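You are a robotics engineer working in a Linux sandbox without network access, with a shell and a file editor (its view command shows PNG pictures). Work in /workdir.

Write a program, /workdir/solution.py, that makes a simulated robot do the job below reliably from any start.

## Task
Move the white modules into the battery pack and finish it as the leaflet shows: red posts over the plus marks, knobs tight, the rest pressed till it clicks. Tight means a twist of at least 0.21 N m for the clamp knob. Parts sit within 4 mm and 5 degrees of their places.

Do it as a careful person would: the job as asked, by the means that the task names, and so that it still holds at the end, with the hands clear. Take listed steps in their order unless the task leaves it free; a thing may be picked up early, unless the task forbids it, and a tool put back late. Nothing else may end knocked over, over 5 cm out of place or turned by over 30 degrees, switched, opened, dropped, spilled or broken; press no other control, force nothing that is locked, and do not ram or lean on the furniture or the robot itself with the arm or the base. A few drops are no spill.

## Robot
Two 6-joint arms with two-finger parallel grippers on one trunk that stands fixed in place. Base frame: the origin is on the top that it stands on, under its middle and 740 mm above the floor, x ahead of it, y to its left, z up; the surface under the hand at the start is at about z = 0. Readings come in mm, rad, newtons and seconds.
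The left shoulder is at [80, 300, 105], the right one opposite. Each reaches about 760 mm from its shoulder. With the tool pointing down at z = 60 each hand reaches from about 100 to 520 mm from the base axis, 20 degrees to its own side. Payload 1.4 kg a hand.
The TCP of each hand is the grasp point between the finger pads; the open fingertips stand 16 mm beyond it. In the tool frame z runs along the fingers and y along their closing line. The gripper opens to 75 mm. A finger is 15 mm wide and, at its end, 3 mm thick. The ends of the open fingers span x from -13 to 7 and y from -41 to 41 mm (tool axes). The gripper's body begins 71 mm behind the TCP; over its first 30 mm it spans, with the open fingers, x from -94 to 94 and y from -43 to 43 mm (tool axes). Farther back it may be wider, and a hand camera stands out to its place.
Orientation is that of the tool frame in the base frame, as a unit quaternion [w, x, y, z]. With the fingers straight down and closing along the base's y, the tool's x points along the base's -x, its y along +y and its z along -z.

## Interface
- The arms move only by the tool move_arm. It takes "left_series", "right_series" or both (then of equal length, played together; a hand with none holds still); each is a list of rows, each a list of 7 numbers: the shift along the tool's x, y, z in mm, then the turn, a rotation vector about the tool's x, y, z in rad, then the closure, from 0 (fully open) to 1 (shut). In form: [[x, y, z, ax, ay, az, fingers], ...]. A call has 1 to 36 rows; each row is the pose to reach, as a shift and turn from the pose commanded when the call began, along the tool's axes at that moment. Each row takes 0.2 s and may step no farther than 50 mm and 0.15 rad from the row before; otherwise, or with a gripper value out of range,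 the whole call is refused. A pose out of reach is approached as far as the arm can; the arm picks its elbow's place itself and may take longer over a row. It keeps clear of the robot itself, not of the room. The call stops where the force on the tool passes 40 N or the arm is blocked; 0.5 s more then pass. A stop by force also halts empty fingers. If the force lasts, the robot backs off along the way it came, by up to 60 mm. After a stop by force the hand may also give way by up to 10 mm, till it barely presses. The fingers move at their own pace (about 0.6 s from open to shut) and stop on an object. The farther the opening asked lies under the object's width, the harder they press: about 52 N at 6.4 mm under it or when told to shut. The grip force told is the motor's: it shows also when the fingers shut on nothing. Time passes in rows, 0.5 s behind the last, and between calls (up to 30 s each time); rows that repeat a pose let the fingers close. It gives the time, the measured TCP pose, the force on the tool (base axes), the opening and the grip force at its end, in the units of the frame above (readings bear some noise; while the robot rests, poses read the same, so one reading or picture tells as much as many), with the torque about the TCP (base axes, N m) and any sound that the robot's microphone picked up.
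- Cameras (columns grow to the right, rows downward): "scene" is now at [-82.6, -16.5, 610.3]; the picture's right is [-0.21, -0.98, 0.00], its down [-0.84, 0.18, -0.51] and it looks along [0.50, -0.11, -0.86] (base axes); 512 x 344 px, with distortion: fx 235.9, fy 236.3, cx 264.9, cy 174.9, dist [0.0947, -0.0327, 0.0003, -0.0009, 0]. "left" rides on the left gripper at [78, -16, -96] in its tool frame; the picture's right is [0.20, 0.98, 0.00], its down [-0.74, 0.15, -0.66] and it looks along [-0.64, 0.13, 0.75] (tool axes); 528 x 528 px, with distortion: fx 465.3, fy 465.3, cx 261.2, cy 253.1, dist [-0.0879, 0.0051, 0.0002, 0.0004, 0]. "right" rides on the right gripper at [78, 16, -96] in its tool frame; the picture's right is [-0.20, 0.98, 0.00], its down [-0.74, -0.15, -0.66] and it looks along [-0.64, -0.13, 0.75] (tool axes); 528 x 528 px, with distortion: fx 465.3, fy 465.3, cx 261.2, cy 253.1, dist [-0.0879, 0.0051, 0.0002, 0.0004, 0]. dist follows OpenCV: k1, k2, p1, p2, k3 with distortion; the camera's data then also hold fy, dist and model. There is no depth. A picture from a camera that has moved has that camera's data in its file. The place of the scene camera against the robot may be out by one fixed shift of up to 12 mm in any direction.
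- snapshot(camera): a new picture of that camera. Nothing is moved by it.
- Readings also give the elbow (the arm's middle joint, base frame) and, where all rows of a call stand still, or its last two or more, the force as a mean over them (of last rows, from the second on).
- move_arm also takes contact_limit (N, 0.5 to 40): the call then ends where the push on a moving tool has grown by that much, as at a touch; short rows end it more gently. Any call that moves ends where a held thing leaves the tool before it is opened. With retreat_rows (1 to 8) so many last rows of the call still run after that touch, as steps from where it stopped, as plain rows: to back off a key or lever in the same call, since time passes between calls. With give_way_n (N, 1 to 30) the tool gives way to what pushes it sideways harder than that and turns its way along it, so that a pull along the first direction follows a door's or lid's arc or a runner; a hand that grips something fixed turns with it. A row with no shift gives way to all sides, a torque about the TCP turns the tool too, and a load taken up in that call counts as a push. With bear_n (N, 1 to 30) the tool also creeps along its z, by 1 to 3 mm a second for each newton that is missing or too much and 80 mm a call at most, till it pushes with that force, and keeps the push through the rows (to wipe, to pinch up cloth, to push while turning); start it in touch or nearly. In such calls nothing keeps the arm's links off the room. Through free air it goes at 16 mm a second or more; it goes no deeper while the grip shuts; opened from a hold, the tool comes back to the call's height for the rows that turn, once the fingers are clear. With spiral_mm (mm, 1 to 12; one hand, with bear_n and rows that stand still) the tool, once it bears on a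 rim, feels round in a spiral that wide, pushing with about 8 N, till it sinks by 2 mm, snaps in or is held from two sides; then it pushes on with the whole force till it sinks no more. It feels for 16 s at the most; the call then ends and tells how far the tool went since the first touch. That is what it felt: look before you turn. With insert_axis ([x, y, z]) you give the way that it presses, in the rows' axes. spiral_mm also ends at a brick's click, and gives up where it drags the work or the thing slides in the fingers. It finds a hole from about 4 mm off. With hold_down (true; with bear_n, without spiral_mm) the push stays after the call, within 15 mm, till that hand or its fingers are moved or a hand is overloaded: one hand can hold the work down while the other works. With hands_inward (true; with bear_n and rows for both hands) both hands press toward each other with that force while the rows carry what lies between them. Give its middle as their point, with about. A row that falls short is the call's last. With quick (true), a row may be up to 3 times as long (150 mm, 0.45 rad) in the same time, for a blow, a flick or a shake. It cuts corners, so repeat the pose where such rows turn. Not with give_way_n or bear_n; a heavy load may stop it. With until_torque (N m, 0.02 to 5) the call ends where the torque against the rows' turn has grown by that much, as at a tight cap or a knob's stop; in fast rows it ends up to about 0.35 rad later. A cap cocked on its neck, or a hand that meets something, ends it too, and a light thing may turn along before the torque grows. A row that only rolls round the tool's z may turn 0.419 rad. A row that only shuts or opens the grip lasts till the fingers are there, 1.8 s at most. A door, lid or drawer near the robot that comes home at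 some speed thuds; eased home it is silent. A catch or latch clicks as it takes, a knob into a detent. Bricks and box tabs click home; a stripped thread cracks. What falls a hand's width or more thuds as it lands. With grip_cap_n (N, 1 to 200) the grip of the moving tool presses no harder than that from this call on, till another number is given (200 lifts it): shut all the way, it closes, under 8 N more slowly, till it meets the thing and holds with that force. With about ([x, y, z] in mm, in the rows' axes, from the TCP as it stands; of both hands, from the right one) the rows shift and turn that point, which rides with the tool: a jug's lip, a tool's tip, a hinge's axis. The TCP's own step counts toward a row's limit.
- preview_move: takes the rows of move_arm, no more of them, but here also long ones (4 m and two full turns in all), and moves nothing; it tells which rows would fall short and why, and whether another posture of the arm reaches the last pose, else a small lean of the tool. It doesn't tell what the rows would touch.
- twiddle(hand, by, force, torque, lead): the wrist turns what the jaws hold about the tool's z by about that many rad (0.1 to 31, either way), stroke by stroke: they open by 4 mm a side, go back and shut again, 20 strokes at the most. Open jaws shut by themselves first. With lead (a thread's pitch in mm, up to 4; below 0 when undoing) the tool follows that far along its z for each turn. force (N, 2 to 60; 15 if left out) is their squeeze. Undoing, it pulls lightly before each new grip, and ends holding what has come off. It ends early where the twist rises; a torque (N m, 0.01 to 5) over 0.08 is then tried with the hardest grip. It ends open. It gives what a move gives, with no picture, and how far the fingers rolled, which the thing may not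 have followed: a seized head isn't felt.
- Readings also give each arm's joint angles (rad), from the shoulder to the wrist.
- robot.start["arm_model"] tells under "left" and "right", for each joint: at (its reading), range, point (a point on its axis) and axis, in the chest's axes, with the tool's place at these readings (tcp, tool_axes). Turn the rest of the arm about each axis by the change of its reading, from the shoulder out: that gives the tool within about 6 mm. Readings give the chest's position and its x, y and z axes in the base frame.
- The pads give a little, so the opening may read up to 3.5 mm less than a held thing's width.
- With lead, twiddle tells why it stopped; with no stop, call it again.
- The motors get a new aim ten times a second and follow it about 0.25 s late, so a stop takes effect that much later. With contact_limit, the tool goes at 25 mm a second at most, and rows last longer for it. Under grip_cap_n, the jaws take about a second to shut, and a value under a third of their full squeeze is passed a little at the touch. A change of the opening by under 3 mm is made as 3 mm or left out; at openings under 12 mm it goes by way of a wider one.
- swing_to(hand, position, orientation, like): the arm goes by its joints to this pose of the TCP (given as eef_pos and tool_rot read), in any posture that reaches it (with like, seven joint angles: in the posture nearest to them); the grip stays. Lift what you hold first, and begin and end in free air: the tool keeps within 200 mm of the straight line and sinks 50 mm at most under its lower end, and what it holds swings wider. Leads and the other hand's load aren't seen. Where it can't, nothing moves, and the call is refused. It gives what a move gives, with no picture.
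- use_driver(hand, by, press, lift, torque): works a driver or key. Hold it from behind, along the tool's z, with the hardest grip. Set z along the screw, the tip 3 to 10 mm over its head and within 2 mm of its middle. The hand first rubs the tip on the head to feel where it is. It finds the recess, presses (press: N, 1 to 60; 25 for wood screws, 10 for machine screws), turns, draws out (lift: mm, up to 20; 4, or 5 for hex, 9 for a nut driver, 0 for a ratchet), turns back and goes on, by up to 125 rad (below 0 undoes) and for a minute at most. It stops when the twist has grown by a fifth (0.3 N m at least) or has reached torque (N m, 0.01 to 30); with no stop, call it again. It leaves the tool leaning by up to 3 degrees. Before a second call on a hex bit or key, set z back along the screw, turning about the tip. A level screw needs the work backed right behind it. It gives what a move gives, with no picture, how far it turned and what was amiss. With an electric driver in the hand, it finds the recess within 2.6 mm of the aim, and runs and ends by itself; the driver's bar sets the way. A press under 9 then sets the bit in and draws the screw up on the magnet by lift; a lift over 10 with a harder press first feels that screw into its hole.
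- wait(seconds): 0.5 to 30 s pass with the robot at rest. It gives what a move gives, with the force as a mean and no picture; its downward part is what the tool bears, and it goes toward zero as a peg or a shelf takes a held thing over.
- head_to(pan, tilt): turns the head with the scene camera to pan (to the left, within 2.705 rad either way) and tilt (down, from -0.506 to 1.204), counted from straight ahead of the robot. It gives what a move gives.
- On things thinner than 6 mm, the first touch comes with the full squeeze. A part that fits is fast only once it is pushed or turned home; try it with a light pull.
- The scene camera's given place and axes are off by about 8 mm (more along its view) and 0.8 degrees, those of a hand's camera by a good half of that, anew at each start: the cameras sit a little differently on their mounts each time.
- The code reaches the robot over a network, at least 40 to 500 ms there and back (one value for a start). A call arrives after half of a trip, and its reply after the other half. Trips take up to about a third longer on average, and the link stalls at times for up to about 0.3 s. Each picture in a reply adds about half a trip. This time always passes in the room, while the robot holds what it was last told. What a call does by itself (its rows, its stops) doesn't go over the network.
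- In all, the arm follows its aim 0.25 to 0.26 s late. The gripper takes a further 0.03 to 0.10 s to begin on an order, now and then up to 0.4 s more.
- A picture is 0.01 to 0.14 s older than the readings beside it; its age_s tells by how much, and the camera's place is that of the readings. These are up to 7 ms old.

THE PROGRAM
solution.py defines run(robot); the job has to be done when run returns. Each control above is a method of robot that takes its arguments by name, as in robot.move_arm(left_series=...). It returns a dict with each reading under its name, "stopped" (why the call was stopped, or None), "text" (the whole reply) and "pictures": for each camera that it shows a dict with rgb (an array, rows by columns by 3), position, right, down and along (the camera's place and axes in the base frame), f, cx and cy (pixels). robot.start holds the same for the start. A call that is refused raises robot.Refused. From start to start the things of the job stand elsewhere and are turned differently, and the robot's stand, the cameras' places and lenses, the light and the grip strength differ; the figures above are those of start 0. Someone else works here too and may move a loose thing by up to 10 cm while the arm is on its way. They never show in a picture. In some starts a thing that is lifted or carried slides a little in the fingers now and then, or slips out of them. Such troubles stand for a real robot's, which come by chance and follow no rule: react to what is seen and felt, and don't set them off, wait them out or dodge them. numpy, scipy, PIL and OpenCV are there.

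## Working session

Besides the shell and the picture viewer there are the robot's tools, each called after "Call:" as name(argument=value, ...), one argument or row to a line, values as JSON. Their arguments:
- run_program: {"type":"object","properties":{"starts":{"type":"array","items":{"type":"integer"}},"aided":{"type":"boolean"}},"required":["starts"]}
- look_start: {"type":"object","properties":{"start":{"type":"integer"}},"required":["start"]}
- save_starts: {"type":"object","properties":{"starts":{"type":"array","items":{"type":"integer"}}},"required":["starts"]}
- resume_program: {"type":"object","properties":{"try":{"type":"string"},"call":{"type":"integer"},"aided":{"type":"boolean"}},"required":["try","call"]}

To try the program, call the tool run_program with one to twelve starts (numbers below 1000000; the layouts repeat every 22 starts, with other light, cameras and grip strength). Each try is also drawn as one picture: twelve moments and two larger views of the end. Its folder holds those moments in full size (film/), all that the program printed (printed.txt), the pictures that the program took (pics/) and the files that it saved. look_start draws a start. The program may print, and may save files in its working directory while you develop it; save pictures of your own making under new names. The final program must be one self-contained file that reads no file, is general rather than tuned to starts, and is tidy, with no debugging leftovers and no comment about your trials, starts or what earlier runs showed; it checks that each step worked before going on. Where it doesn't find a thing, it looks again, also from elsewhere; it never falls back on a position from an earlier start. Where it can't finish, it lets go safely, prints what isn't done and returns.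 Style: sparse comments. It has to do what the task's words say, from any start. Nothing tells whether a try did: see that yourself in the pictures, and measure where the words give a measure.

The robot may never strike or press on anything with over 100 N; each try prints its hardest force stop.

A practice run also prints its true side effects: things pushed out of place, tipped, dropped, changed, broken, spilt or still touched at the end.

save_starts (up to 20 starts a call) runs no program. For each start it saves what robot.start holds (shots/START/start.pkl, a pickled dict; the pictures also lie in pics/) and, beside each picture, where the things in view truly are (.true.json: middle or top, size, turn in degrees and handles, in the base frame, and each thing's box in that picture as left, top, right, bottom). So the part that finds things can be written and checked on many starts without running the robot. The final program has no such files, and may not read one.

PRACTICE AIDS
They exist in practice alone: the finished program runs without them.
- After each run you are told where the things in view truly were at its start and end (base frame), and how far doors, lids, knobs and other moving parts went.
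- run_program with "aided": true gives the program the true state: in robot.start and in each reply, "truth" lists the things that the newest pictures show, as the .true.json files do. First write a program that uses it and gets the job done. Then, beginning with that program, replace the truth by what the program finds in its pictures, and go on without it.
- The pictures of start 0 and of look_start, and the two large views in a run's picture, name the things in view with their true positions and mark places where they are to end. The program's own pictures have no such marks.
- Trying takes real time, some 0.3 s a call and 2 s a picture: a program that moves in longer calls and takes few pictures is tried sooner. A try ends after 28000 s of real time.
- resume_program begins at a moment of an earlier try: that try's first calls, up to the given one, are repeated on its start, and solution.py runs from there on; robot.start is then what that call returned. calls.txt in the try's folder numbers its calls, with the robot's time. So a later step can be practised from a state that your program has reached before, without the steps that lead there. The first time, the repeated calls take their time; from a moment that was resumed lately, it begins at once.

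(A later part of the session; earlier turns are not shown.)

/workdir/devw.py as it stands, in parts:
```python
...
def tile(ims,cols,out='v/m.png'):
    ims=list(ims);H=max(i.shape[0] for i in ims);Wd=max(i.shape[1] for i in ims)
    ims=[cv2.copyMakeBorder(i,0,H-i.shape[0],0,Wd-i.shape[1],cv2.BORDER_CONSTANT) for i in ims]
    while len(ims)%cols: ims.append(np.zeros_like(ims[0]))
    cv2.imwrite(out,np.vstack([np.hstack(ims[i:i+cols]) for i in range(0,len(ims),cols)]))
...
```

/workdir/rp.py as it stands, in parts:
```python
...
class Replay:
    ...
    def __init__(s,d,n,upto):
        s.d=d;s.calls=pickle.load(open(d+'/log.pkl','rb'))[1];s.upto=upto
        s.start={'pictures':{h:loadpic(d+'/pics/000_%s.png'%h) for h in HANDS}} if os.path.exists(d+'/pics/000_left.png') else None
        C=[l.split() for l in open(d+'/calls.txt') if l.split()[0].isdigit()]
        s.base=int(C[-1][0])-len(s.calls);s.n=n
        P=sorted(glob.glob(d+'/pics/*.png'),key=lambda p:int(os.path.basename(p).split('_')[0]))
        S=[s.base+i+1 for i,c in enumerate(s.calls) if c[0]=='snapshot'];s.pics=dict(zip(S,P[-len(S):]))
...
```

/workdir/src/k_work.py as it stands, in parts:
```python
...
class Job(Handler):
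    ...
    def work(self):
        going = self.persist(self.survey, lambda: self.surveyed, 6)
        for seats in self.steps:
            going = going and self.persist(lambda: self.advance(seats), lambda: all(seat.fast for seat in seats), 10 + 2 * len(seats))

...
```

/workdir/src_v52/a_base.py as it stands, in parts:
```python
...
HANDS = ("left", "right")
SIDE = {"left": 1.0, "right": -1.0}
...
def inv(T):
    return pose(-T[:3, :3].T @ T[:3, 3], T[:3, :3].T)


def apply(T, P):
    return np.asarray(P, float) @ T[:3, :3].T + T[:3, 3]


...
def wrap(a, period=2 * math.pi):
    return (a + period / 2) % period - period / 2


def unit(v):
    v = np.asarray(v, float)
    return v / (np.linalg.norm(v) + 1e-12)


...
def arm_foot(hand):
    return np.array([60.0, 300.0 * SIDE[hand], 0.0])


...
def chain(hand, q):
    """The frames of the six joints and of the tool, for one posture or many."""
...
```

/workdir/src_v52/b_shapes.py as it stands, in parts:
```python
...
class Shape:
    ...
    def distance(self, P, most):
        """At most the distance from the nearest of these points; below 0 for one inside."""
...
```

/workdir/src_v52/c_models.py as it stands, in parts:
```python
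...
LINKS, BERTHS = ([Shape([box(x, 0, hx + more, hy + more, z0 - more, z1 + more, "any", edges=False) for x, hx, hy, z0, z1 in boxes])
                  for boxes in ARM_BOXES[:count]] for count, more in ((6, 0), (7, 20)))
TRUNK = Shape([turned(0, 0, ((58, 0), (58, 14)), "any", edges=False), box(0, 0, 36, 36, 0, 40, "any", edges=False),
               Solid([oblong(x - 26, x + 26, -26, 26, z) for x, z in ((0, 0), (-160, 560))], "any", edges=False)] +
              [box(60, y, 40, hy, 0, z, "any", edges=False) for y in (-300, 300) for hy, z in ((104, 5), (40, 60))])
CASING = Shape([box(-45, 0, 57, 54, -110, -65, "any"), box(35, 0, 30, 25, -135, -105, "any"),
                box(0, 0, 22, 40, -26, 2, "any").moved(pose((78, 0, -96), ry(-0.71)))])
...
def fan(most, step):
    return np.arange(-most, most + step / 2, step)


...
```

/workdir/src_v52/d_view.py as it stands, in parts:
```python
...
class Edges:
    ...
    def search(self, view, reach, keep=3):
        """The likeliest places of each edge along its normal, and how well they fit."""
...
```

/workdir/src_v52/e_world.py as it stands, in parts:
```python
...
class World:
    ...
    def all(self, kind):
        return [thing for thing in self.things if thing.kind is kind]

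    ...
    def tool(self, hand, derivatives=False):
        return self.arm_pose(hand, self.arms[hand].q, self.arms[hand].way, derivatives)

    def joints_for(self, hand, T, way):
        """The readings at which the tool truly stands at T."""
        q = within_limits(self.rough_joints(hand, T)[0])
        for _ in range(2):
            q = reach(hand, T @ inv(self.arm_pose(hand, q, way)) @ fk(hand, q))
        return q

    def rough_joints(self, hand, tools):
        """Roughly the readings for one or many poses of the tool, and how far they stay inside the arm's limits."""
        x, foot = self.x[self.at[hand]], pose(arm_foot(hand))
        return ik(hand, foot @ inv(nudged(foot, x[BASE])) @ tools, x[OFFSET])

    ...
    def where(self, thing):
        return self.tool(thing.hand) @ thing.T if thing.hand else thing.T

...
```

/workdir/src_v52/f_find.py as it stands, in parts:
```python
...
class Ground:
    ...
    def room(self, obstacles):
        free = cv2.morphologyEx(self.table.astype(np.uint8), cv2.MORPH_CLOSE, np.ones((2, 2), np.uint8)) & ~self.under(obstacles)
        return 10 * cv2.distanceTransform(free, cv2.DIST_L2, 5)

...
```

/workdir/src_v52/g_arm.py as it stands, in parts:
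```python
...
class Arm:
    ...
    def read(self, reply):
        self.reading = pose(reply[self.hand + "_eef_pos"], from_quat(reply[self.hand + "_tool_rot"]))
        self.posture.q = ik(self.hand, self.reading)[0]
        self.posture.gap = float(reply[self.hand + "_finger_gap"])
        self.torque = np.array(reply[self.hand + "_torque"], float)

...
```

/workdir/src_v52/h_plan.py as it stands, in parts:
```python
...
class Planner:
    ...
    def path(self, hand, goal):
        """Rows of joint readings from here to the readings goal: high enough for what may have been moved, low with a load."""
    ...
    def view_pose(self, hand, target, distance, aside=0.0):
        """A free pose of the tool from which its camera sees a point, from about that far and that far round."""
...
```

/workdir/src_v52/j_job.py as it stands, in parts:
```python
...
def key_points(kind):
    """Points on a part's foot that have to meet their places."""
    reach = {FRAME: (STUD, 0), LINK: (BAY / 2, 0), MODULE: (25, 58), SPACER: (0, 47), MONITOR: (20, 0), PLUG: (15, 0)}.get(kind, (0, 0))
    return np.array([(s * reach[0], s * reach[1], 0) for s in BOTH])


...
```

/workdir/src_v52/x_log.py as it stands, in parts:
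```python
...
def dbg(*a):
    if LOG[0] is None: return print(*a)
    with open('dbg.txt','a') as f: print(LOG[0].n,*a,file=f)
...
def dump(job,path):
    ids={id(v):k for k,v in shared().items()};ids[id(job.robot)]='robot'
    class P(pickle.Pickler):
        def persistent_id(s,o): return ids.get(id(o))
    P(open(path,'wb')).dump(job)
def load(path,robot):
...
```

Call:
run_program(
  starts=[134,135,136,137,138,139],
)

```text
start 134: the program ran to its end; ended at 2230 s after 864 calls; force stops 0; side effects: none; picture: runs/053_start134/film.png
truly, at the start (base frame, mm): pack chassis middle [334.0, 282.0, 42.0], turned -89.0 degrees; pack module middle [278.0, 510.0, 36.0], turned -89.0 degrees; pack module middle [308.0, 598.0, 36.0], turned -85.0 degrees; pack module middle [635.0, 540.0, 36.0], turned 100.0 degrees; cooling spacer middle [494.0, 23.0, 47.0], turned -94.0 degrees; cooling spacer middle [491.0, -21.0, 47.0], turned -94.0 degrees; cooling spacer middle [487.0, -65.0, 47.0], turned -94.0 degrees; cooling spacer middle [484.0, -109.0, 47.0], turned -94.0 degrees; cooling spacer middle [480.0, -153.0, 47.0], turned -94.0 degrees; clamp frame middle [512.0, 279.0, 18.0], turned -89.0 degrees; clamp knob middle [447.0, -234.0, 15.0], turned 158.0 degrees; clamp knob middle [57.0, 139.0, 15.0], turned -149.0 degrees; busbar link middle [124.0, -87.0, 9.0], turned 0.0 degrees; busbar link middle [282.0, -166.0, 9.0], turned -161.0 degrees; busbar link middle [164.0, 129.0, 9.0], turned -147.0 degrees; terminal cap middle [420.0, -286.0, 11.0], turned -126.0 degrees
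truly, at the end (base frame, mm): pack chassis middle [334.0, 282.0, 42.0], turned -89.0 degrees; pack module middle [359.0, 249.0, 46.0], turned -89.0 degrees; pack module middle [356.0, 381.0, 46.0], turned -89.0 degrees; pack module middle [358.0, 315.0, 46.0], turned 91.0 degrees; pack module middle [360.0, 183.0, 46.0], turned 91.0 degrees; cooling spacer middle [356.0, 414.0, 51.0], turned -89.0 degrees; cooling spacer middle [358.0, 348.0, 51.0], turned -89.0 degrees; cooling spacer middle [361.0, 149.0, 51.0], turned -89.0 degrees; cooling spacer middle [359.0, 215.0, 51.0], turned 91.0 degrees; cooling spacer middle [358.0, 282.0, 51.0], turned -89.0 degrees; clamp frame middle [359.0, 282.0, 72.0], turned -89.0 degrees; clamp knob middle [361.0, 122.0, 91.0], turned -105.0 degrees; clamp knob middle [355.0, 442.0, 91.0], turned 7.0 degrees; busbar link middle [402.0, 217.0, 80.0], turned 91.0 degrees; busbar link middle [400.0, 349.0, 80.0], turned 92.0 degrees; busbar link middle [315.0, 281.0, 80.0], turned 91.0 degrees
The pack is finished.
864 calls 1867s {'move_arm': 1424, 'head_to': 11, 'snapshot': 192, 'swing_to': 6}

start 135: the program ran to its end; ended at 2153 s after 950 calls; force stops 0; side effects: none; picture: runs/053_start135/film.png
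truly, at the start (base frame, mm): pack chassis middle [330.0, 54.0, 42.0], turned -92.0 degrees; pack module middle [249.0, 310.0, 36.0], turned -99.0 degrees; pack module middle [302.0, 388.0, 36.0], turned -91.0 degrees; pack module middle [450.0, 296.0, 36.0], turned -73.0 degrees; pack module middle [434.0, 390.0, 36.0], turned -90.0 degrees; cooling spacer middle [449.0, -170.0, 47.0], turned -89.0 degrees; cooling spacer middle [451.0, -214.0, 47.0], turned -89.0 degrees; cooling spacer middle [452.0, -258.0, 47.0], turned -89.0 degrees; cooling spacer middle [453.0, -302.0, 47.0], turned -89.0 degrees; cooling spacer middle [454.0, -346.0, 47.0], turned -89.0 degrees; clamp frame middle [488.0, 63.0, 18.0], turned -92.0 degrees; clamp knob middle [130.0, -46.0, 15.0], turned -159.0 degrees; clamp knob middle [549.0, -230.0, 15.0], turned -10.0 degrees; busbar link middle [368.0, -340.0, 9.0], turned -101.0 degrees; busbar link middle [587.0, -388.0, 9.0], turned 56.0 degrees; busbar link middle [191.0, -180.0, 9.0], turned 160.0 degrees
truly, at the end (base frame, mm): pack chassis middle [330.0, 54.0, 42.0], turned -92.0 degrees; pack module middle [358.0, 152.0, 46.0], turned -92.0 degrees; pack module middle [356.0, 86.0, 46.0], turned 88.0 degrees; pack module middle [353.0, 21.0, 46.0], turned -92.0 degrees; pack module middle [350.0, -47.0, 46.0], turned 88.0 degrees; cooling spacer middle [348.0, -80.0, 51.0], turned -92.0 degrees; cooling spacer middle [356.0, 119.0, 51.0], turned 87.0 degrees; cooling spacer middle [358.0, 185.0, 51.0], turned 87.0 degrees; cooling spacer middle [354.0, 53.0, 51.0], turned -92.0 degrees; cooling spacer middle [351.0, -14.0, 51.0], turned -92.0 degrees; clamp frame middle [352.0, 54.0, 72.0], turned -92.0 degrees; clamp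 knob middle [360.0, 213.0, 91.0], turned -97.0 degrees; clamp knob middle [347.0, -107.0, 91.0], turned -81.0 degrees; busbar link middle [311.0, 55.0, 80.0], turned 87.0 degrees; busbar link middle [399.0, 117.0, 80.0], turned 88.0 degrees; busbar link middle [394.0, -15.0, 80.0], turned -93.0 degrees
Mishap: stopped in row 6 (right hand): the held thing left the tool
Mishap: the service plug does not sit in its place
Mishap: the service plug does not sit in its place
The pack is finished.
950 calls 1850s {'move_arm': 1415, 'head_to': 12, 'snapshot': 177, 'swing_to': 5}

start 136: the program ran to its end; ended at 1617 s after 737 calls; force stops 0; side effects: none; picture: runs/053_start136/film.png
truly, at the start (base frame, mm): pack chassis middle [221.0, -51.0, 42.0], turned -88.0 degrees; pack module middle [204.0, 203.0, 36.0], turned -63.0 degrees; pack module middle [283.0, 314.0, 36.0], turned -87.0 degrees; pack module middle [377.0, 221.0, 36.0], turned -92.0 degrees; pack module middle [433.0, 311.0, 36.0], turned -95.0 degrees; cooling spacer middle [456.0, -309.0, 47.0], turned -73.0 degrees; cooling spacer middle [469.0, -351.0, 47.0], turned -73.0 degrees; cooling spacer middle [482.0, -393.0, 47.0], turned -73.0 degrees; cooling spacer middle [494.0, -435.0, 47.0], turned -73.0 degrees; cooling spacer middle [507.0, -477.0, 47.0], turned -73.0 degrees; clamp frame middle [505.0, -29.0, 18.0], turned -93.0 degrees; clamp knob middle [276.0, -309.0, 15.0], turned -169.0 degrees; busbar link middle [347.0, -381.0, 9.0], turned 28.0 degrees; busbar link middle [135.0, -476.0, 9.0], turned -29.0 degrees; busbar link middle [342.0, -555.0, 9.0], turned -132.0 degrees; terminal cap middle [373.0, -106.0, 11.0], turned 103.0 degrees
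truly, at the end (base frame, mm): pack chassis middle [221.0, -51.0, 42.0], turned -88.0 degrees; pack module middle [246.0, -83.0, 46.0], turned -88.0 degrees; pack module middle [244.0, -17.0, 46.0], turned 92.0 degrees; pack module middle [242.0, 49.0, 46.0], turned -88.0 degrees; pack module middle [248.0, -150.0, 46.0], turned 92.0 degrees; cooling spacer middle [249.0, -183.0, 51.0], turned -87.0 degrees; cooling spacer middle [247.0, -117.0, 51.0], turned -88.0 degrees; cooling spacer middle [245.0, -50.0, 51.0], turned -88.0 degrees; cooling spacer middle [244.0, 16.0, 51.0], turned -88.0 degrees; cooling spacer middle [241.0, 82.0, 51.0], turned -87.0 degrees; clamp frame middle [246.0, -51.0, 72.0], turned -89.0 degrees; clamp knob middle [240.0, 109.0, 91.0], turned 147.0 degrees; clamp knob middle [250.0, -210.0, 91.0], turned 110.0 degrees; busbar link middle [286.0, 17.0, 80.0], turned 91.0 degrees; busbar link middle [202.0, -52.0, 80.0], turned 92.0 degrees; busbar link middle [290.0, -115.0, 80.0], turned -88.0 degrees
Mishap: stopped in row 7 (left hand): the held thing left the tool
Mishap: the clamp knob is not where it was
The pack is finished.
737 calls 1342s {'move_arm': 1009, 'head_to': 10, 'snapshot': 133, 'swing_to': 3}

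start 137: the program ran to its end; ended at 1719 s after 762 calls; force stops 0; side effects: none; picture: runs/053_start137/film.png
truly, at the start (base frame, mm): pack chassis middle [245.0, 0.0, 42.0], turned -79.0 degrees; pack module middle [279.0, 252.0, 36.0], turned -94.0 degrees; pack module middle [267.0, 356.0, 36.0], turned -71.0 degrees; pack module middle [479.0, 304.0, 36.0], turned -102.0 degrees; pack module middle [411.0, 406.0, 36.0], turned 94.0 degrees; cooling spacer middle [457.0, -170.0, 47.0], turned -95.0 degrees; cooling spacer middle [453.0, -214.0, 47.0], turned -95.0 degrees; cooling spacer middle [450.0, -258.0, 47.0], turned -95.0 degrees; cooling spacer middle [446.0, -302.0, 47.0], turned -95.0 degrees; cooling spacer middle [443.0, -346.0, 47.0], turned -95.0 degrees; clamp frame middle [438.0, 63.0, 18.0], turned -93.0 degrees; clamp knob middle [298.0, -434.0, 15.0], turned -175.0 degrees; clamp knob middle [434.0, -434.0, 15.0], turned -9.0 degrees; busbar link middle [329.0, -353.0, 9.0], turned -78.0 degrees; busbar link middle [175.0, -301.0, 9.0], turned -118.0 degrees; terminal cap middle [262.0, -224.0, 11.0], turned -121.0 degrees
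truly, at the end (base frame, mm): pack chassis middle [245.0, 1.0, 42.0], turned -79.0 degrees; pack module middle [251.0, 102.0, 46.0], turned -79.0 degrees; pack module middle [287.0, -92.0, 46.0], turned 101.0 degrees; pack module middle [274.0, -27.0, 46.0], turned -79.0 degrees; pack module middle [263.0, 37.0, 46.0], turned 101.0 degrees; cooling spacer middle [281.0, -60.0, 51.0], turned -79.0 degrees; cooling spacer middle [293.0, -125.0, 51.0], turned -80.0 degrees; cooling spacer middle [256.0, 69.0, 51.0], turned -79.0 degrees; cooling spacer middle [269.0, 6.0, 51.0], turned -79.0 degrees; cooling spacer middle [244.0, 135.0, 51.0], turned -79.0 degrees; clamp frame middle [270.0, 5.0, 72.0], turned -79.0 degrees; clamp knob middle [298.0, -152.0, 91.0], turned 120.0 degrees; clamp knob middle [239.0, 162.0, 91.0], turned -150.0 degrees; busbar link middle [323.0, -52.0, 80.0], turned 101.0 degrees; busbar link middle [298.0, 78.0, 80.0], turned -79.0 degrees; busbar link middle [226.0, -3.0, 80.0], turned -80.0 degrees
Mishap: stopped in row 6 (left hand): the held thing left the tool
Mishap: the fingers do not get round the cell monitor
The pack is finished.
762 calls 1461s {'move_arm': 1097, 'head_to': 11, 'snapshot': 141, 'swing_to': 4}

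start 138: the program ran to its end; ended at 1997 s after 817 calls; force stops 0; side effects: none; picture: runs/053_start138/film.png
truly, at the start (base frame, mm): pack chassis middle [258.0, 122.0, 42.0], turned 93.0 degrees; pack module middle [368.0, 396.0, 36.0], turned -77.0 degrees; pack module middle [208.0, 422.0, 36.0], turned -67.0 degrees; pack module middle [539.0, 421.0, 36.0], turned -112.0 degrees; pack module middle [352.0, 717.0, 36.0], turned 122.0 degrees; cooling spacer middle [440.0, -77.0, 47.0], turned -89.0 degrees; cooling spacer middle [441.0, -121.0, 47.0], turned -89.0 degrees; cooling spacer middle [441.0, -165.0, 47.0], turned -89.0 degrees; cooling spacer middle [442.0, -209.0, 47.0], turned -89.0 degrees; cooling spacer middle [443.0, -253.0, 47.0], turned -89.0 degrees; clamp frame middle [464.0, 134.0, 18.0], turned -89.0 degrees; clamp knob middle [333.0, -242.0, 15.0], turned -45.0 degrees; clamp knob middle [288.0, -168.0, 15.0], turned -64.0 degrees; busbar link middle [123.0, -149.0, 9.0], turned -138.0 degrees; busbar link middle [531.0, -344.0, 9.0], turned 71.0 degrees; busbar link middle [533.0, -63.0, 9.0], turned 88.0 degrees
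truly, at the end (base frame, mm): pack chassis middle [258.0, 122.0, 42.0], turned 93.0 degrees; pack module middle [237.0, 88.0, 46.0], turned -87.0 degrees; pack module middle [229.0, 221.0, 46.0], turned -87.0 degrees; pack module middle [240.0, 23.0, 46.0], turned 93.0 degrees; pack module middle [233.0, 155.0, 46.0], turned 93.0 degrees; cooling spacer middle [241.0, -9.0, 51.0], turned -87.0 degrees; cooling spacer middle [230.0, 188.0, 51.0], turned -87.0 degrees; cooling spacer middle [237.0, 55.0, 51.0], turned -87.0 degrees; cooling spacer middle [226.0, 253.0, 51.0], turned 92.0 degrees; cooling spacer middle [234.0, 122.0, 51.0], turned -86.0 degrees; clamp frame middle [235.0, 122.0, 72.0], turned -87.0 degrees; clamp knob middle [243.0, -39.0, 91.0], turned 46.0 degrees; clamp knob middle [226.0, 281.0, 91.0], turned -30.0 degrees; busbar link middle [195.0, 53.0, 80.0], turned -88.0 degrees; busbar link middle [277.0, 123.0, 80.0], turned 93.0 degrees; busbar link middle [188.0, 185.0, 80.0], turned 93.0 degrees
The pack is finished.
817 calls 1632s {'move_arm': 1234, 'head_to': 11, 'snapshot': 166, 'swing_to': 3}

start 139: the program ran to its end; ended at 1978 s after 813 calls; force stops 0; side effects: none; picture: runs/053_start139/film.png
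truly, at the start (base frame, mm): pack chassis middle [272.0, 122.0, 42.0], turned 89.0 degrees; pack module middle [199.0, 427.0, 36.0], turned -109.0 degrees; pack module middle [306.0, 401.0, 36.0], turned 3.0 degrees; pack module middle [437.0, 379.0, 36.0], turned -87.0 degrees; pack module middle [541.0, 487.0, 36.0], turned -91.0 degrees; cooling spacer middle [485.0, -73.0, 47.0], turned -95.0 degrees; cooling spacer middle [482.0, -117.0, 47.0], turned -95.0 degrees; cooling spacer middle [478.0, -161.0, 47.0], turned -95.0 degrees; cooling spacer middle [474.0, -205.0, 47.0], turned -95.0 degrees; cooling spacer middle [470.0, -249.0, 47.0], turned -95.0 degrees; clamp frame middle [476.0, 151.0, 18.0], turned -85.0 degrees; clamp knob middle [91.0, -100.0, 15.0], turned -37.0 degrees; clamp knob middle [321.0, -372.0, 15.0], turned -159.0 degrees; busbar link middle [261.0, -104.0, 9.0], turned -23.0 degrees; busbar link middle [259.0, -229.0, 9.0], turned -33.0 degrees; busbar link middle [357.0, -160.0, 9.0], turned -104.0 degrees
truly, at the end (base frame, mm): pack chassis middle [272.0, 122.0, 42.0], turned 89.0 degrees; pack module middle [249.0, 155.0, 46.0], turned 89.0 degrees; pack module middle [247.0, 23.0, 46.0], turned 89.0 degrees; pack module middle [248.0, 89.0, 46.0], turned -90.0 degrees; pack module middle [249.0, 221.0, 46.0], turned -91.0 degrees; cooling spacer middle [249.0, 187.0, 51.0], turned -91.0 degrees; cooling spacer middle [246.0, 56.0, 51.0], turned -90.0 degrees; cooling spacer middle [246.0, -9.0, 51.0], turned -90.0 degrees; cooling spacer middle [247.0, 124.0, 51.0], turned -90.0 degrees; cooling spacer middle [249.0, 255.0, 51.0], turned 89.0 degrees; clamp frame middle [248.0, 124.0, 72.0], turned -91.0 degrees;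 clamp knob middle [250.0, 282.0, 91.0], turned 170.0 degrees; clamp knob middle [245.0, -38.0, 91.0], turned -108.0 degrees; busbar link middle [291.0, 122.0, 80.0], turned -91.0 degrees; busbar link middle [206.0, 189.0, 80.0], turned 90.0 degrees; busbar link middle [204.0, 57.0, 80.0], turned -91.0 degrees
Mishap: the module is not where it was
The pack is finished.
813 calls 1654s {'move_arm': 1255, 'head_to': 11, 'snapshot': 153, 'swing_to': 5}
```

```bash
cd /workdir; grep -n "service plug" runs/053_start135/dbg.txt | head -3; awk '/pick service plug/{f=1} f' runs/053_start135/dbg.txt | cut -c1-200; cat > ends.py <<'E'
import sys,cv2,glob,os,numpy as np
# for each run: the last hand picture and the pack in the end view
ims=[]
for d in sorted(glob.glob('runs/%s_*'%sys.argv[1])):
    P=sorted(glob.glob(d+'/pics/*.png'),key=lambda p:int(os.path.basename(p).split('_')[0]))
    a=cv2.imread([p for p in P if 'scene' not in p][-1])[::-1,::-1];a=cv2.resize(a,(400,400),interpolation=cv2.INTER_AREA)
    b=cv2.imread(sorted(glob.glob(d+'/film/*.png'))[-1])
    hsv=cv2.cvtColor(b,cv2.COLOR_BGR2HSV);m=((hsv[...,0]>5)&(hsv[...,0]<16)&(hsv[...,1]>150)&(hsv[...,2]>110)).astype(np.float32)
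    m=cv2.GaussianBlur(m,(0,0),25);y,x=np.unravel_index(m.argmax(),m.shape)
    b=cv2.getRectSubPix(b,(150,150),(float(x),float(y)));b=cv2.resize(b,(400,400),interpolation=cv2.INTER_CUBIC)
    im=np.hstack([a,b]);cv2.putText(im,d[5:],(3,14),0,0.5,(0,255,255),1);ims.append(im)
while len(ims)%2: ims.append(0*ims[0])
cv2.imwrite('v/m.png',np.vstack([np.hstack(ims[i:i+2]) for i in range(0,len(ims),2)]))
E
python ends.py 053
```

```text
5:32 search ['cooling spacer', 'busbar link', 'cell monitor', 'red cap', 'plug stand', 'service plug', 'clamp knob'] [ 450. -170.    0.]
6:35 search ['busbar link', 'cell monitor', 'red cap', 'plug stand', 'service plug', 'clamp knob'] [360. 490.   0.]
309:786 pick service plug left lean 46 gap 62 [419.4 585.7  16.3] 
786 pick service plug left lean 46 gap 62 [419.4 585.7  16.3] 
794 at grasp [-0.2 0.3 0.1 | -0.2 -0.1 0.1] gap 47.2 47.5
796 ---
796 put service plug None lean 53 [406.7 484.    6.9]
803 over [-0.5 0.2 11.8 | 0.0 0.0 -0.1] down [-0.5 -0.5 0.1 | 0.3 -0.5 0.3] []
806 ---
806 costs [0.1]
806 pick service plug left lean 0 gap 37 [406.5 484.3   6.9] 
813 at grasp [1.1 -0.1 0.1 | 0.1 0.2 0.2] gap 15.1 16.8
815 ---
815 put service plug [ 75. -94.  12.] lean 1 [254.6 -19.5  11.8]
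822 over [-0.1 -0.3 12.4 | 0.0 0.2 -0.1] down [-1.2 -0.1 4.7 | -0.3 0.2 0.1] []
823 press 8 [254.2 -16.8  74.3] []
824 press 12 [254.  -16.5  74.5] []
825 press 16 [253.5 -16.4  74.4] []
826 press 20 [253.  -16.1  73.9] []
827 press 24 [252.5 -15.2  72.3] []
828 press 28 [252.2 -15.1  71.9] []
833 ---
835 sees True 0.48 [-1.8 2.1 4.2 | 15.7 -0.5 0.5]
838 press 8 [251.9 -29.6  86.9] []
839 press 12 [251.9 -29.4  86.6] []
840 press 16 [252.1 -29.2  86.5] []
841 press 20 [251.5 -28.3  84.7] []
842 press 24 [251.5 -27.8  84.3] []
843 press 28 [251.4 -27.4  81.1] []
844 press 32 [251.3 -27.6  80.3] []
845 proud [np.float64(5.360280267830817)]
849 sees True 0.37 [-4.4 1.6 2.0 | 0.7 7.7 1.9]
852 press 8 [256.1 -29.   87.1] []
853 press 12 [255.6 -29.2  86.4] []
854 press 16 [255.6 -29.2  86.1] []
855 press 20 [255.  -28.5  84.9] []
856 press 24 [254.5 -27.8  84.1] []
857 press 28 [253.6 -27.7  80.7] []
858 press 32 [253.9 -28.   79.6] []
859 proud [np.float64(5.360280267830817), np.float64(4.5134110487587265)]
861 TROUBLE the service plug does not sit in its place
863 ---
863 costs [0.3]
864 pick service plug right lean 18 gap 31 [248.4 -15.2  17.9] 
866 sees True 0.63 [5.8 4.0 -3.3 | 1.0 -7.9 -2.4]
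871 at grasp [-0.1 0.3 -1.6 | 0.0 -0.2 -0.1] gap 15.1 16.8
873 ---
873 put service plug [ 75. -94.  12.] lean 2 [254.5 -18.9  11.8]
879 over [0.3 0.1 13.8 | 0.1 -0.0 0.0] down [0.4 -1.1 3.9 | -0.1 -0.3 0.0] []
880 press 8 [252.2 -19.4  74.7] []
881 press 12 [251.6 -19.8  74.9] []
882 press 16 [251.3 -20.1  74.2] []
883 press 20 [250.4 -20.9  73.1] []
884 press 24 [249.7 -22.1  72.4] []
885 press 28 [250.  -22.9  72.1] []
890 sees True 0.43 [-0.1 -1.1 4.3 | -14.2 0.0 -1.2]
890 sits [1.3 -0.1 4.3 | 0.2 -14.1 -1.2]
890 ---
895 press 8 [253.4  -8.7  84.1] []
896 press 12 [252.8  -9.   83.7] []
897 press 16 [252.6  -9.4  83.2] []
898 press 20 [251.8 -11.   81.7] []
899 press 24 [252.  -11.6  81.1] []
900 press 28 [251.5 -12.1  77.9] []
901 press 32 [251.5 -12.2  76.9] []
902 proud [np.float64(2.245364800690993)]
909 press 8 [252.7  -9.6  83.7] []
910 press 12 [252.5  -9.9  83.4] []
911 press 16 [252.  -10.2  82.8] []
912 press 20 [251.5 -11.5  81.5] []
913 press 24 [251.  -12.2  80.6] []
914 press 28 [250.3 -12.5  77.4] []
915 press 32 [250.  -12.5  76.4] []
916 proud [np.float64(2.245364800690993), np.float64(2.1318912667140637)]
918 TROUBLE the service plug does not sit in its place
920 ---
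920 costs [0.1]
922 pick service plug left lean 14 gap 37 [253.1 -19.7  15.1] 
930 at grasp [1.2 0.2 0.6 | 0.0 0.0 0.0] gap 15.1 16.8
932 ---
932 put service plug [ 75. -94.  12.] lean 1 [254.5 -18.8  11.7]
939 over [0.4 0.4 12.3 | 0.1 0.0 -0.1] down [1.9 0.4 2.4 | 0.0 -0.3 0.0] []
940 press 8 [255.1 -17.5  72.3] []
941 press 12 [254.9 -18.   69. ] []
942 press 16 [254.6 -18.   67.6] []
943 KEYS {'heard': 'snap'}
943 press 20 [254.2 -18.1  63.7] ['snap']
```

View /workdir/v/m.png

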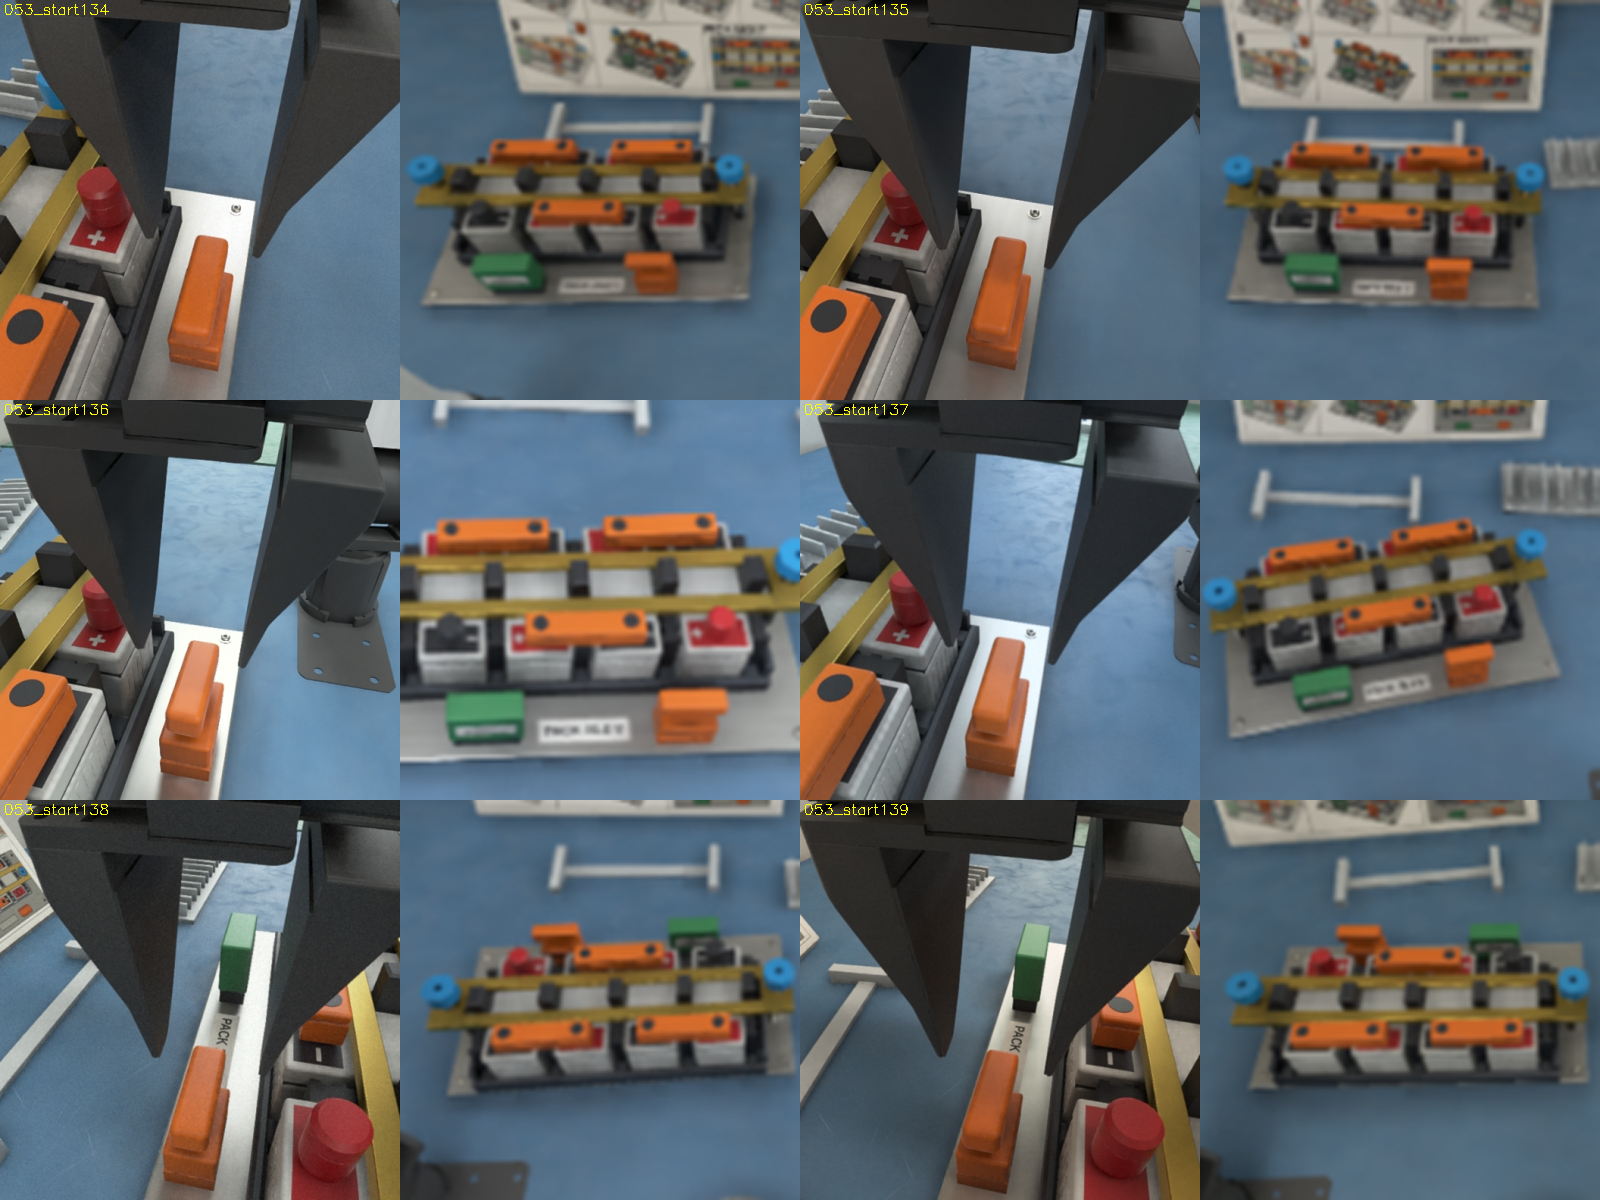

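```bash
cd /workdir; cat > t104.py <<'E'
import glob,re,sys
kind=sys.argv[1]
for d in sorted(glob.glob('runs/0[45]*_start*')):
    try: L=open(d+'/dbg.txt').read().split('\n')
    except: continue
    for i,l in enumerate(L):
        if 'put '+kind+' [' in l:
            seg=[]
            for m in L[i+1:]:
                if m.endswith('---'): break
                seg.append(m)
            z=[float(re.findall(r'[-\d.]+',m.split('[')[1])[2]) for m in seg if ' press ' in m]
            print(d[5:],l.split()[0],re.search(r'lean \d+',l).group(),'H' if any('helper' in m for m in seg) else '-',[re.search(r'down \[([^|]*)',m).group(1) for m in seg if ' down ' in m],[round(v-z[0],1) for v in z[1:]],'SNAP' if any('snap' in m for m in seg) else 'no',[m.split(' ',1)[1] for m in seg if 'sees' in m or 'TROUBLE' in m][:1])
E
python t104.py "service plug" | cut -c1-230; echo; python t104.py "cell monitor" | cut -c1-200
```

```text
045_start112 791 lean 61 H ['-1.2 3.0 8.2 ', '-0.2 0.1 7.6 ', '0.4 1.7 8.3 ', '-1.0 4.4 7.6 ', '4.1 0.9 10.2 ', '-0.9 4.4 9.2 ', '-1.0 4.4 9.3 ', '0.2 2.9 8.8 ', '-1.1 8.9 9.4 '] [0.6, 0.9, 1.7, 1.6, 0.4, -0.5, -0.3, -0.2, -0.4, -
045_start112 1227 lean 63 H ['-0.2 3.5 8.7 ', '4.6 7.5 9.9 ', '-0.2 3.3 8.3 ', '-0.5 2.8 5.5 ', '0.2 1.6 8.0 ', '-0.9 0.8 5.5 '] [0.6, 0.6, -0.1, 0.0, -0.7, -0.8, 0.1, -0.5, -1.0, -1.3, -1.2, -4.2, -4.2, -3.1, -3.1, -4.5, -4.4, -1
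045_start113 781 lean 46 H ['0.5 0.2 7.7 '] [-2.1, -3.3, -7.2] SNAP []
045_start114 689 lean 57 - ['0.4 1.3 5.0 '] [-0.6, -4.6] SNAP []
045_start115 718 lean 49 - [] [] no ['TROUBLE the service plug has shifted in the fingers']
045_start115 747 lean 11 - ['-1.6 -0.9 5.0 '] [0.0, 0.1, -0.7, -1.4, -4.1] no []
045_start115 806 lean 1 H ['-0.6 -1.1 5.3 '] [-0.9, -4.7] SNAP []
047_start116 825 lean 1 H ['-0.2 -0.8 6.4 '] [-3.8, -5.2, -10.2] SNAP []
047_start117 839 lean 10 H ['0.3 0.7 4.7 '] [-0.9, -5.3] SNAP []
047_start118 752 lean 40 - ['0.6 0.5 8.6 ', '-0.2 2.6 8.1 ', '-0.1 1.8 7.8 ', '0.4 -0.6 8.1 ', '-0.3 5.5 6.1 '] [0.2, 0.1, -0.8, -3.4, -4.5, 0.0, 0.1, 0.3, 0.3, -2.3, -4.5, 0.3, 0.2, 0.3, -0.7, -3.0, -4.5, 0.5, 0.8, 0.4, -0.4, -2.
047_start118 833 lean 0 H ['-1.3 -0.1 4.2 '] [-0.4, -1.3, -5.1] SNAP []
047_start119 777 lean 10 - ['-0.6 -1.6 7.4 ', '-0.8 -2.3 7.3 ', '-1.5 -1.4 7.3 ', '1.0 0.3 3.6 '] [-0.2, -0.4, -1.9, -5.0, -6.5, -0.6, -0.7, -1.1, -2.5, -5.0, -6.2, -0.5, -0.6, -1.3, -2.5, -4.9, -6.3, -5.0, -6.4, -7.3, -12.3] SNAP
047_start120 741 lean 1 H ['1.0 1.3 5.5 '] [-0.2, -4.6] SNAP []
047_start129 840 lean 1 - [] [] no ['TROUBLE stopped in row 13 (left hand): the held thing left the tool']
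047_start129 865 lean 1 - ['-1.6 -0.4 2.6 '] [-2.7, -4.1, -8.2] SNAP []
048_start121 816 lean 0 - ['-1.0 -1.1 4.3 '] [-1.0, -5.5] SNAP []
048_start122 810 lean 0 H ['1.5 -0.2 7.1 '] [-3.4, -7.8] SNAP []
048_start124 822 lean 1 H ['-0.5 0.2 5.3 '] [-0.7, -4.9] SNAP []
048_start125 841 lean 0 H ['-0.3 0.4 4.7 '] [-0.8, -5.5] SNAP []
048_start126 828 lean 1 H ['0.4 -0.3 5.0 '] [-0.9, -1.6, -5.2] SNAP []
052_start127 770 lean 9 - ['1.7 -0.1 3.8 '] [-0.9, -2.2, -6.3] SNAP []
052_start128 899 lean 1 H ['-0.0 -0.9 5.1 '] [-0.1, -4.6] SNAP []
052_start130 770 lean 11 - ['1.5 1.2 2.7 '] [-1.1, -1.7, -5.7] SNAP []
052_start131 846 lean 0 H ['-0.3 0.7 4.6 '] [-1.0, -5.6] SNAP ['sees True 0.53 [0.2 -2.8 -4.7 | -0.1 -0.3 0.2]']
052_start132 708 lean 10 H ['0.4 -0.1 4.9 '] [-0.5, -1.2, -4.7] SNAP []
052_start133 815 lean 0 H ['0.1 -0.9 5.2 '] [-0.5, -4.7] SNAP ['sees True 0.59 [0.2 2.1 -2.9 | 0.9 0.0 -0.7]']
053_start134 840 lean 1 H ['-0.3 -0.5 9.8 ', '-0.6 -0.2 5.6 '] [-0.8, -5.6] SNAP ['sees True 0.64 [0.0 -1.0 -3.0 | 3.1 0.7 -0.1]']
053_start135 815 lean 1 - ['-1.2 -0.1 4.7 '] [0.2, 0.1, -0.4, -2.0, -2.4] no []
053_start135 873 lean 2 - ['0.4 -1.1 3.9 '] [0.2, -0.5, -1.6, -2.3, -2.6] no ['sees True 0.43 [-0.1 -1.1 4.3 | -14.2 0.0 -1.2]']
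053_start135 932 lean 1 - ['1.9 0.4 2.4 '] [-3.3, -4.7, -8.6] SNAP []
053_start136 718 lean 10 - ['1.9 -1.3 7.6 '] [-2.5, -3.6, -6.9] SNAP []
053_start137 744 lean 10 - ['1.2 -1.1 4.2 '] [-1.1, -1.7, -5.1] SNAP []
053_start138 796 lean 10 H ['1.1 -0.1 4.5 '] [-1.3, -5.5] SNAP []
053_start139 792 lean 10 H ['-0.6 0.5 4.0 '] [-0.8, -5.8] SNAP []

045_start111 651 lean 47 - ['0.1 0.2 3.1 '] [] SNAP []
045_start112 744 lean 1 - ['-0.6 -0.1 0.9 '] [0.0, -1.0] SNAP []
045_start113 720 lean 48 - ['0.3 -1.1 8.6 ', '0.0 0.1 9.1 ', '0.3 1.6 9.2 ', '0.1 -4.4 2.1 '] [0.9, 0.9, 0.4, 0.3, 0.2] no []
045_start114 662 lean 1 - ['-0.0 0.2 0.9 '] [-0.1, -0.8] SNAP []
045_start115 674 lean 1 - ['0.7 -0.5 0.9 '] [0.2, -0.6] SNAP []
047_start116 734 lean 0 - ['-0.0 -0.2 -0.8 '] [-1.2] SNAP []
047_start117 776 lean 1 - ['-0.0 0.5 0.9 '] [-0.9] SNAP []
047_start118 728 lean 1 - ['0.1 -1.2 1.5 '] [0.2, -0.5] SNAP []
047_start119 716 lean 1 - ['1.5 -1.7 1.9 '] [-0.5, -1.3] SNAP []
047_start120 660 lean 16 - ['0.0 -0.6 1.8 '] [-0.9] SNAP []
047_start129 779 lean 15 - ['-0.0 0.6 0.5 '] [-0.9] SNAP []
048_start121 771 lean 0 - ['1.5 -0.1 1.5 '] [-0.9] SNAP []
048_start122 708 lean 24 - ['-0.2 0.5 3.2 '] [-2.5, -5.2] SNAP []
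048_start124 777 lean 9 - ['0.8 1.4 0.9 '] [-0.2, -1.5] SNAP []
048_start125 772 lean 17 - ['-0.3 1.5 1.3 '] [-0.4, -2.7] SNAP []
048_start126 779 lean 0 - ['-0.4 0.0 1.7 '] [-0.2, -1.3] SNAP []
052_start127 709 lean 1 - ['1.0 -0.6 2.3 '] [0.1, -1.2] SNAP []
052_start128 832 lean 8 - ['0.5 -1.1 0.5 '] [-0.1, -1.0] SNAP []
052_start130 710 lean 0 - ['0.7 -0.0 1.1 '] [-0.3, -1.0] SNAP []
052_start131 728 lean 8 - ['-1.3 -0.1 0.9 '] [-1.2] SNAP []
052_start132 659 lean 1 - ['0.7 -0.2 2.3 '] [0.0, -0.6] SNAP []
052_start133 746 lean 45 - ['0.4 0.8 1.5 '] [-0.3, -1.2] SNAP []
053_start134 773 lean 12 - ['0.2 0.6 1.5 '] [-1.5] SNAP []
053_start135 774 lean 0 - ['0.6 0.3 0.5 '] [-1.3] SNAP []
053_start136 676 lean 1 - ['0.1 -0.5 2.2 '] [-1.0] SNAP []
053_start137 681 lean 0 - ['-0.8 0.3 2.6 '] [0.0, -0.8] SNAP []
053_start138 733 lean 1 - ['0.9 0.3 1.1 '] [-0.5, -2.1] SNAP []
053_start139 728 lean 0 - ['-0.1 0.3 0.8 '] [] SNAP []
```

```bash
cd /workdir; export OMP_NUM_THREADS=1 OPENBLAS_NUM_THREADS=1; cat > t105.py <<'E'
import sys
sys.argv=['x']
exec(open('rp.py').read())
class Got(BaseException): pass
cases=[('053_start135',815),('053_start135',873),('053_start136',718),('053_start137',744),('052_start127',770),('052_start130',770),('048_start121',816),('047_start119',777),('047_start129',865)]
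out=[]
for run,ck in cases:
    d='runs/'+run;R=Replay(d,ck,ck+20);R.last=(0,None);job=load(d+'/ck_%d.pkl'%ck,R);R.hook=lambda n:None
    globals()['dbg']=lambda *a:None
    def bh(thing): raise Got()
    job.bring_helper=bh
    try: job.work()
    except Got: pass
    except Done: print(run,'diverged');continue
    del job.bring_helper
    dump(job,'v/h_%s_%d.pkl'%(run,ck))
    thing=job.held;helper=job.arms[thing.hand].other.hand
    points=apply(job.world.where(thing),key_points(thing.kind))
    target=min(points,key=lambda point:np.linalg.norm(point-arm_foot(helper)))
    across=math.atan2(*job.world.tool(thing.hand)[1::-1,1])-math.atan2(*(target-arm_foot(helper))[1::-1])
    t0=time.time();T=job.planner.view_pose(helper,target,230,wrap(across,math.pi))
    print(run,ck,helper,target,'across %.2f'%wrap(across,math.pi),None if T is None else T[:3,3],'%.1fs'%(time.time()-t0))
    if T is not None:
        try: job.planner.path(helper,job.arms[helper].joints_for(T));print('  way')
        except NoWay: print('  no way')
E
timeout 550 python t105.py
```

```text
053_start135 815 right [252.23 -33.59  24.89] across -1.00 None 0.6s
053_start135 873 left [255.47  -3.18  27.44] across 0.95 None 0.6s
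053_start136 718 right [ 161.69 -144.08   24.36] across -0.96 None 0.2s
053_start137 744 right [191.9  -96.75  25.52] across -0.80 None 0.6s
052_start127 770 right [242.15 -41.64  25.76] across -1.01 None 0.7s
052_start130 770 right [262.31 -41.15  25.3 ] across -0.91 None 0.7sTraceback (most recent call last):
  File "/workdir/t105.py", line 12, in <module>
    try: job.work()
         ~~~~~~~~^^
  File "/workdir/src/k_work.py", line 328, in work
    going = going and self.persist(lambda: self.advance(seats), lambda: all(seat.fast for seat in seats), 10 + 2 * len(seats))
                      ~~~~~~~~~~~~^^^^^^^^^^^^^^^^^^^^^^^^^^^^^^^^^^^^^^^^^^^^^^^^^^^^^^^^^^^^^^^^^^^^^^^^^^^^^^^^^^^^^^^^^^^^
  File "/workdir/src/k_work.py", line 310, in persist
    action()
    ~~~~~~^^
  File "/workdir/src/k_work.py", line 328, in <lambda>
    going = going and self.persist(lambda: self.advance(seats), lambda: all(seat.fast for seat in seats), 10 + 2 * len(seats))
                                           ~~~~~~~~~~~~^^^^^^^
  File "/workdir/src/k_work.py", line 264, in advance
    (self.fit_in if route.stop.seat else self.put)(thing, self.adopt(thing, route).stop)
    ~~~~~~~~~~~~~~~~~~~~~~~~~~~~~~~~~~~~~~~~~~~~~~^^^^^^^^^^^^^^^^^^^^^^^^^^^^^^^^^^^^^^
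  File "/workdir/src/k_work.py", line 89, in fit_in
    self.enter(thing, stop, functools.partial(self.start_thread if seat.kind is KNOB else self.pushed_in, thing, stop))
    ~~~~~~~~~~^^^^^^^^^^^^^^^^^^^^^^^^^^^^^^^^^^^^^^^^^^^^^^^^^^^^^^^^^^^^^^^^^^^^^^^^^^^^^^^^^^^^^^^^^^^^^^^^^^^^^^^^^
  File "/workdir/src/j_job.py", line 191, in enter
    deep, wide = stop.mouth > 30, self.chassis.T[:3, 0] * (stop.seat.wide if stop.seat else 0)
                                                           ^^^^^^^^^^^^^^
AttributeError: 'Seat' object has no attribute 'wide'
```

```bash
cd /workdir; export OMP_NUM_THREADS=1 OPENBLAS_NUM_THREADS=1; cat > t106.py <<'E'
import sys
sys.argv=['x']
exec(open('rp.py').read())
for f in sorted(glob.glob('v/h_*.pkl')):
    job=load(f,None);self=job.planner
    thing=job.held;hand=job.arms[thing.hand].other.hand
    points=apply(job.world.where(thing),key_points(thing.kind))
    target=min(points,key=lambda point:np.linalg.norm(point-arm_foot(hand)))
    aside=wrap(math.atan2(*job.world.tool(thing.hand)[1::-1,1])-math.atan2(*(target-arm_foot(hand))[1::-1]),math.pi);distance=230
    other = next(name for name in HANDS if name != hand)
    screens = [(TRUNK, np.eye(4)), (CASING, self.world.tool(other))] + list(zip(LINKS, chain(other, self.world.arms[other].q)))
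    arm, mount, obstacles = self.world.arms[hand], self.world.mount(hand), self.obstacles(hand)
    bearing = math.atan2(*(target - arm_foot(hand))[1::-1])
    eye, sight = mount[:3, 3], mount[:3, :3] @ unit((0, -0.2, 1))
    grid = np.meshgrid(fan(3.0, 0.3), fan(0.75, 0.15), fan(0.6, 0.3), (0.7, 0.85, 1, 1.2, 1.5,1.8))
    turn, lean, tilt, farther = (values.ravel() for values in grid)
    tools = np.tile(np.eye(4), (len(turn), 1, 1))
    tools[:, :3, :3] = Rotation.from_euler("ZYX", np.column_stack([bearing + turn, math.pi - lean, tilt])).as_matrix()
    tools[:, :3, 3] = target - np.einsum("nij,nj->ni", tools[:, :3, :3], eye + sight * distance * farther[:, None])
    q, margins = self.world.rough_joints(hand, tools)
    costs = np.abs(turn - aside) + 1.5 * np.abs(lean + 0.3) + 3 * np.abs(farther - 1) + 2 * np.abs(tilt)
    usable = np.flatnonzero((margins > 0.1) & (q[:, 0] * SIDE[hand] > -1.75) & (tools[:, 2, 3] > 70))
    good=[];nl=0;t0=time.time()
    for rank,k in enumerate(usable[np.argsort(costs[usable])]):
        line = np.linspace(apply(tools[k], eye), target, 20)[:-1]
        own = list(zip(LINKS, chain(hand, q[k])))[:2]
        if all(shape.distance(apply(inv(at), line), 15) > 8 for shape, at in screens + own):
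            nl+=1;r=self.room(hand, tools[k], arm.gap, obstacles, arm.held, 30)
            if r>15: 
                v=unit(target-apply(tools[k],eye))
                good.append((rank,round(costs[k],1),round(turn[k]-aside,1),round(lean[k],2),round(tilt[k],1),farther[k],round(tools[k,2,3]),round(r),'along plug %.2f dip %.2f'%(abs(v@job.world.where(thing)[:3,0]),-v[2])))
    print(f,len(usable),nl,len(good),'%.1fs'%(time.time()-t0))
    for g in good[:4]+[g for g in good if g[7]>25 and g[6]>118][:2]: print('   ',*g)
E
timeout 550 python t106.py
```

```text
v/h_052_start127_770.pkl 1148 722 24 3.4s
    586 3.0 0.4 0.45 0.0 1.5 171 20 along plug 0.23 dip 0.57
    809 3.6 1.0 0.45 0.0 1.5 171 16 along plug 0.63 dip 0.57
    811 3.6 0.4 0.45 -0.3 1.5 167 16 along plug 0.47 dip 0.56
    835 3.7 0.1 0.3 -0.6 1.5 170 19 along plug 0.48 dip 0.59
    911 3.9 0.1 0.45 -0.6 1.5 146 30 along plug 0.49 dip 0.48
    1011 4.3 -0.5 -0.15 -0.6 1.8 277 26 along plug 0.19 dip 0.84
v/h_052_start130_770.pkl 1123 767 28 3.5s
    721 3.5 0.6 0.6 0.0 1.5 144 18 along plug 0.43 dip 0.44
    748 3.5 0.9 0.45 0.0 1.5 171 16 along plug 0.58 dip 0.57
    830 3.8 0.3 0.6 -0.3 1.5 140 25 along plug 0.42 dip 0.43
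    853 3.8 0.0 0.45 -0.6 1.5 147 18 along plug 0.41 dip 0.48
    975 4.3 -0.3 0.0 -0.6 1.8 257 30 along plug 0.25 dip 0.77
    992 4.4 -0.6 -0.15 -0.6 1.8 273 29 along plug 0.13 dip 0.84
v/h_053_start135_815.pkl 1109 683 18 3.1s
    628 3.3 0.1 0.45 -0.3 1.5 167 16 along plug 0.23 dip 0.56
    704 3.5 0.7 0.6 0.0 1.5 144 16 along plug 0.49 dip 0.44
    784 3.8 -0.2 0.3 -0.6 1.5 170 16 along plug 0.25 dip 0.60
    805 3.8 1.0 0.6 0.0 1.5 144 18 along plug 0.69 dip 0.44
    974 4.5 -0.2 0.15 -0.6 1.8 237 30 along plug 0.27 dip 0.69
    997 4.6 0.1 0.3 -0.6 1.8 211 30 along plug 0.47 dip 0.60
v/h_053_start135_873.pkl 1173 764 34 3.6s
    813 3.8 0.2 0.3 0.6 1.5 170 16 along plug 0.23 dip 0.59
    833 3.9 -0.1 0.45 0.6 1.5 147 22 along plug 0.45 dip 0.48
    887 4.1 0.2 0.45 0.6 1.5 147 18 along plug 0.21 dip 0.48
    909 4.1 -0.1 0.6 0.6 1.5 122 26 along plug 0.45 dip 0.36
    909 4.1 -0.1 0.6 0.6 1.5 122 26 along plug 0.45 dip 0.36
    931 4.2 -0.4 0.45 0.6 1.5 147 29 along plug 0.65 dip 0.48
v/h_053_start136_718.pkl 523 268 0 1.3s
v/h_053_start137_744.pkl 986 585 1 2.6s
    836 3.8 -0.4 0.15 -0.6 1.5 196 16 along plug 0.14 dip 0.70
```

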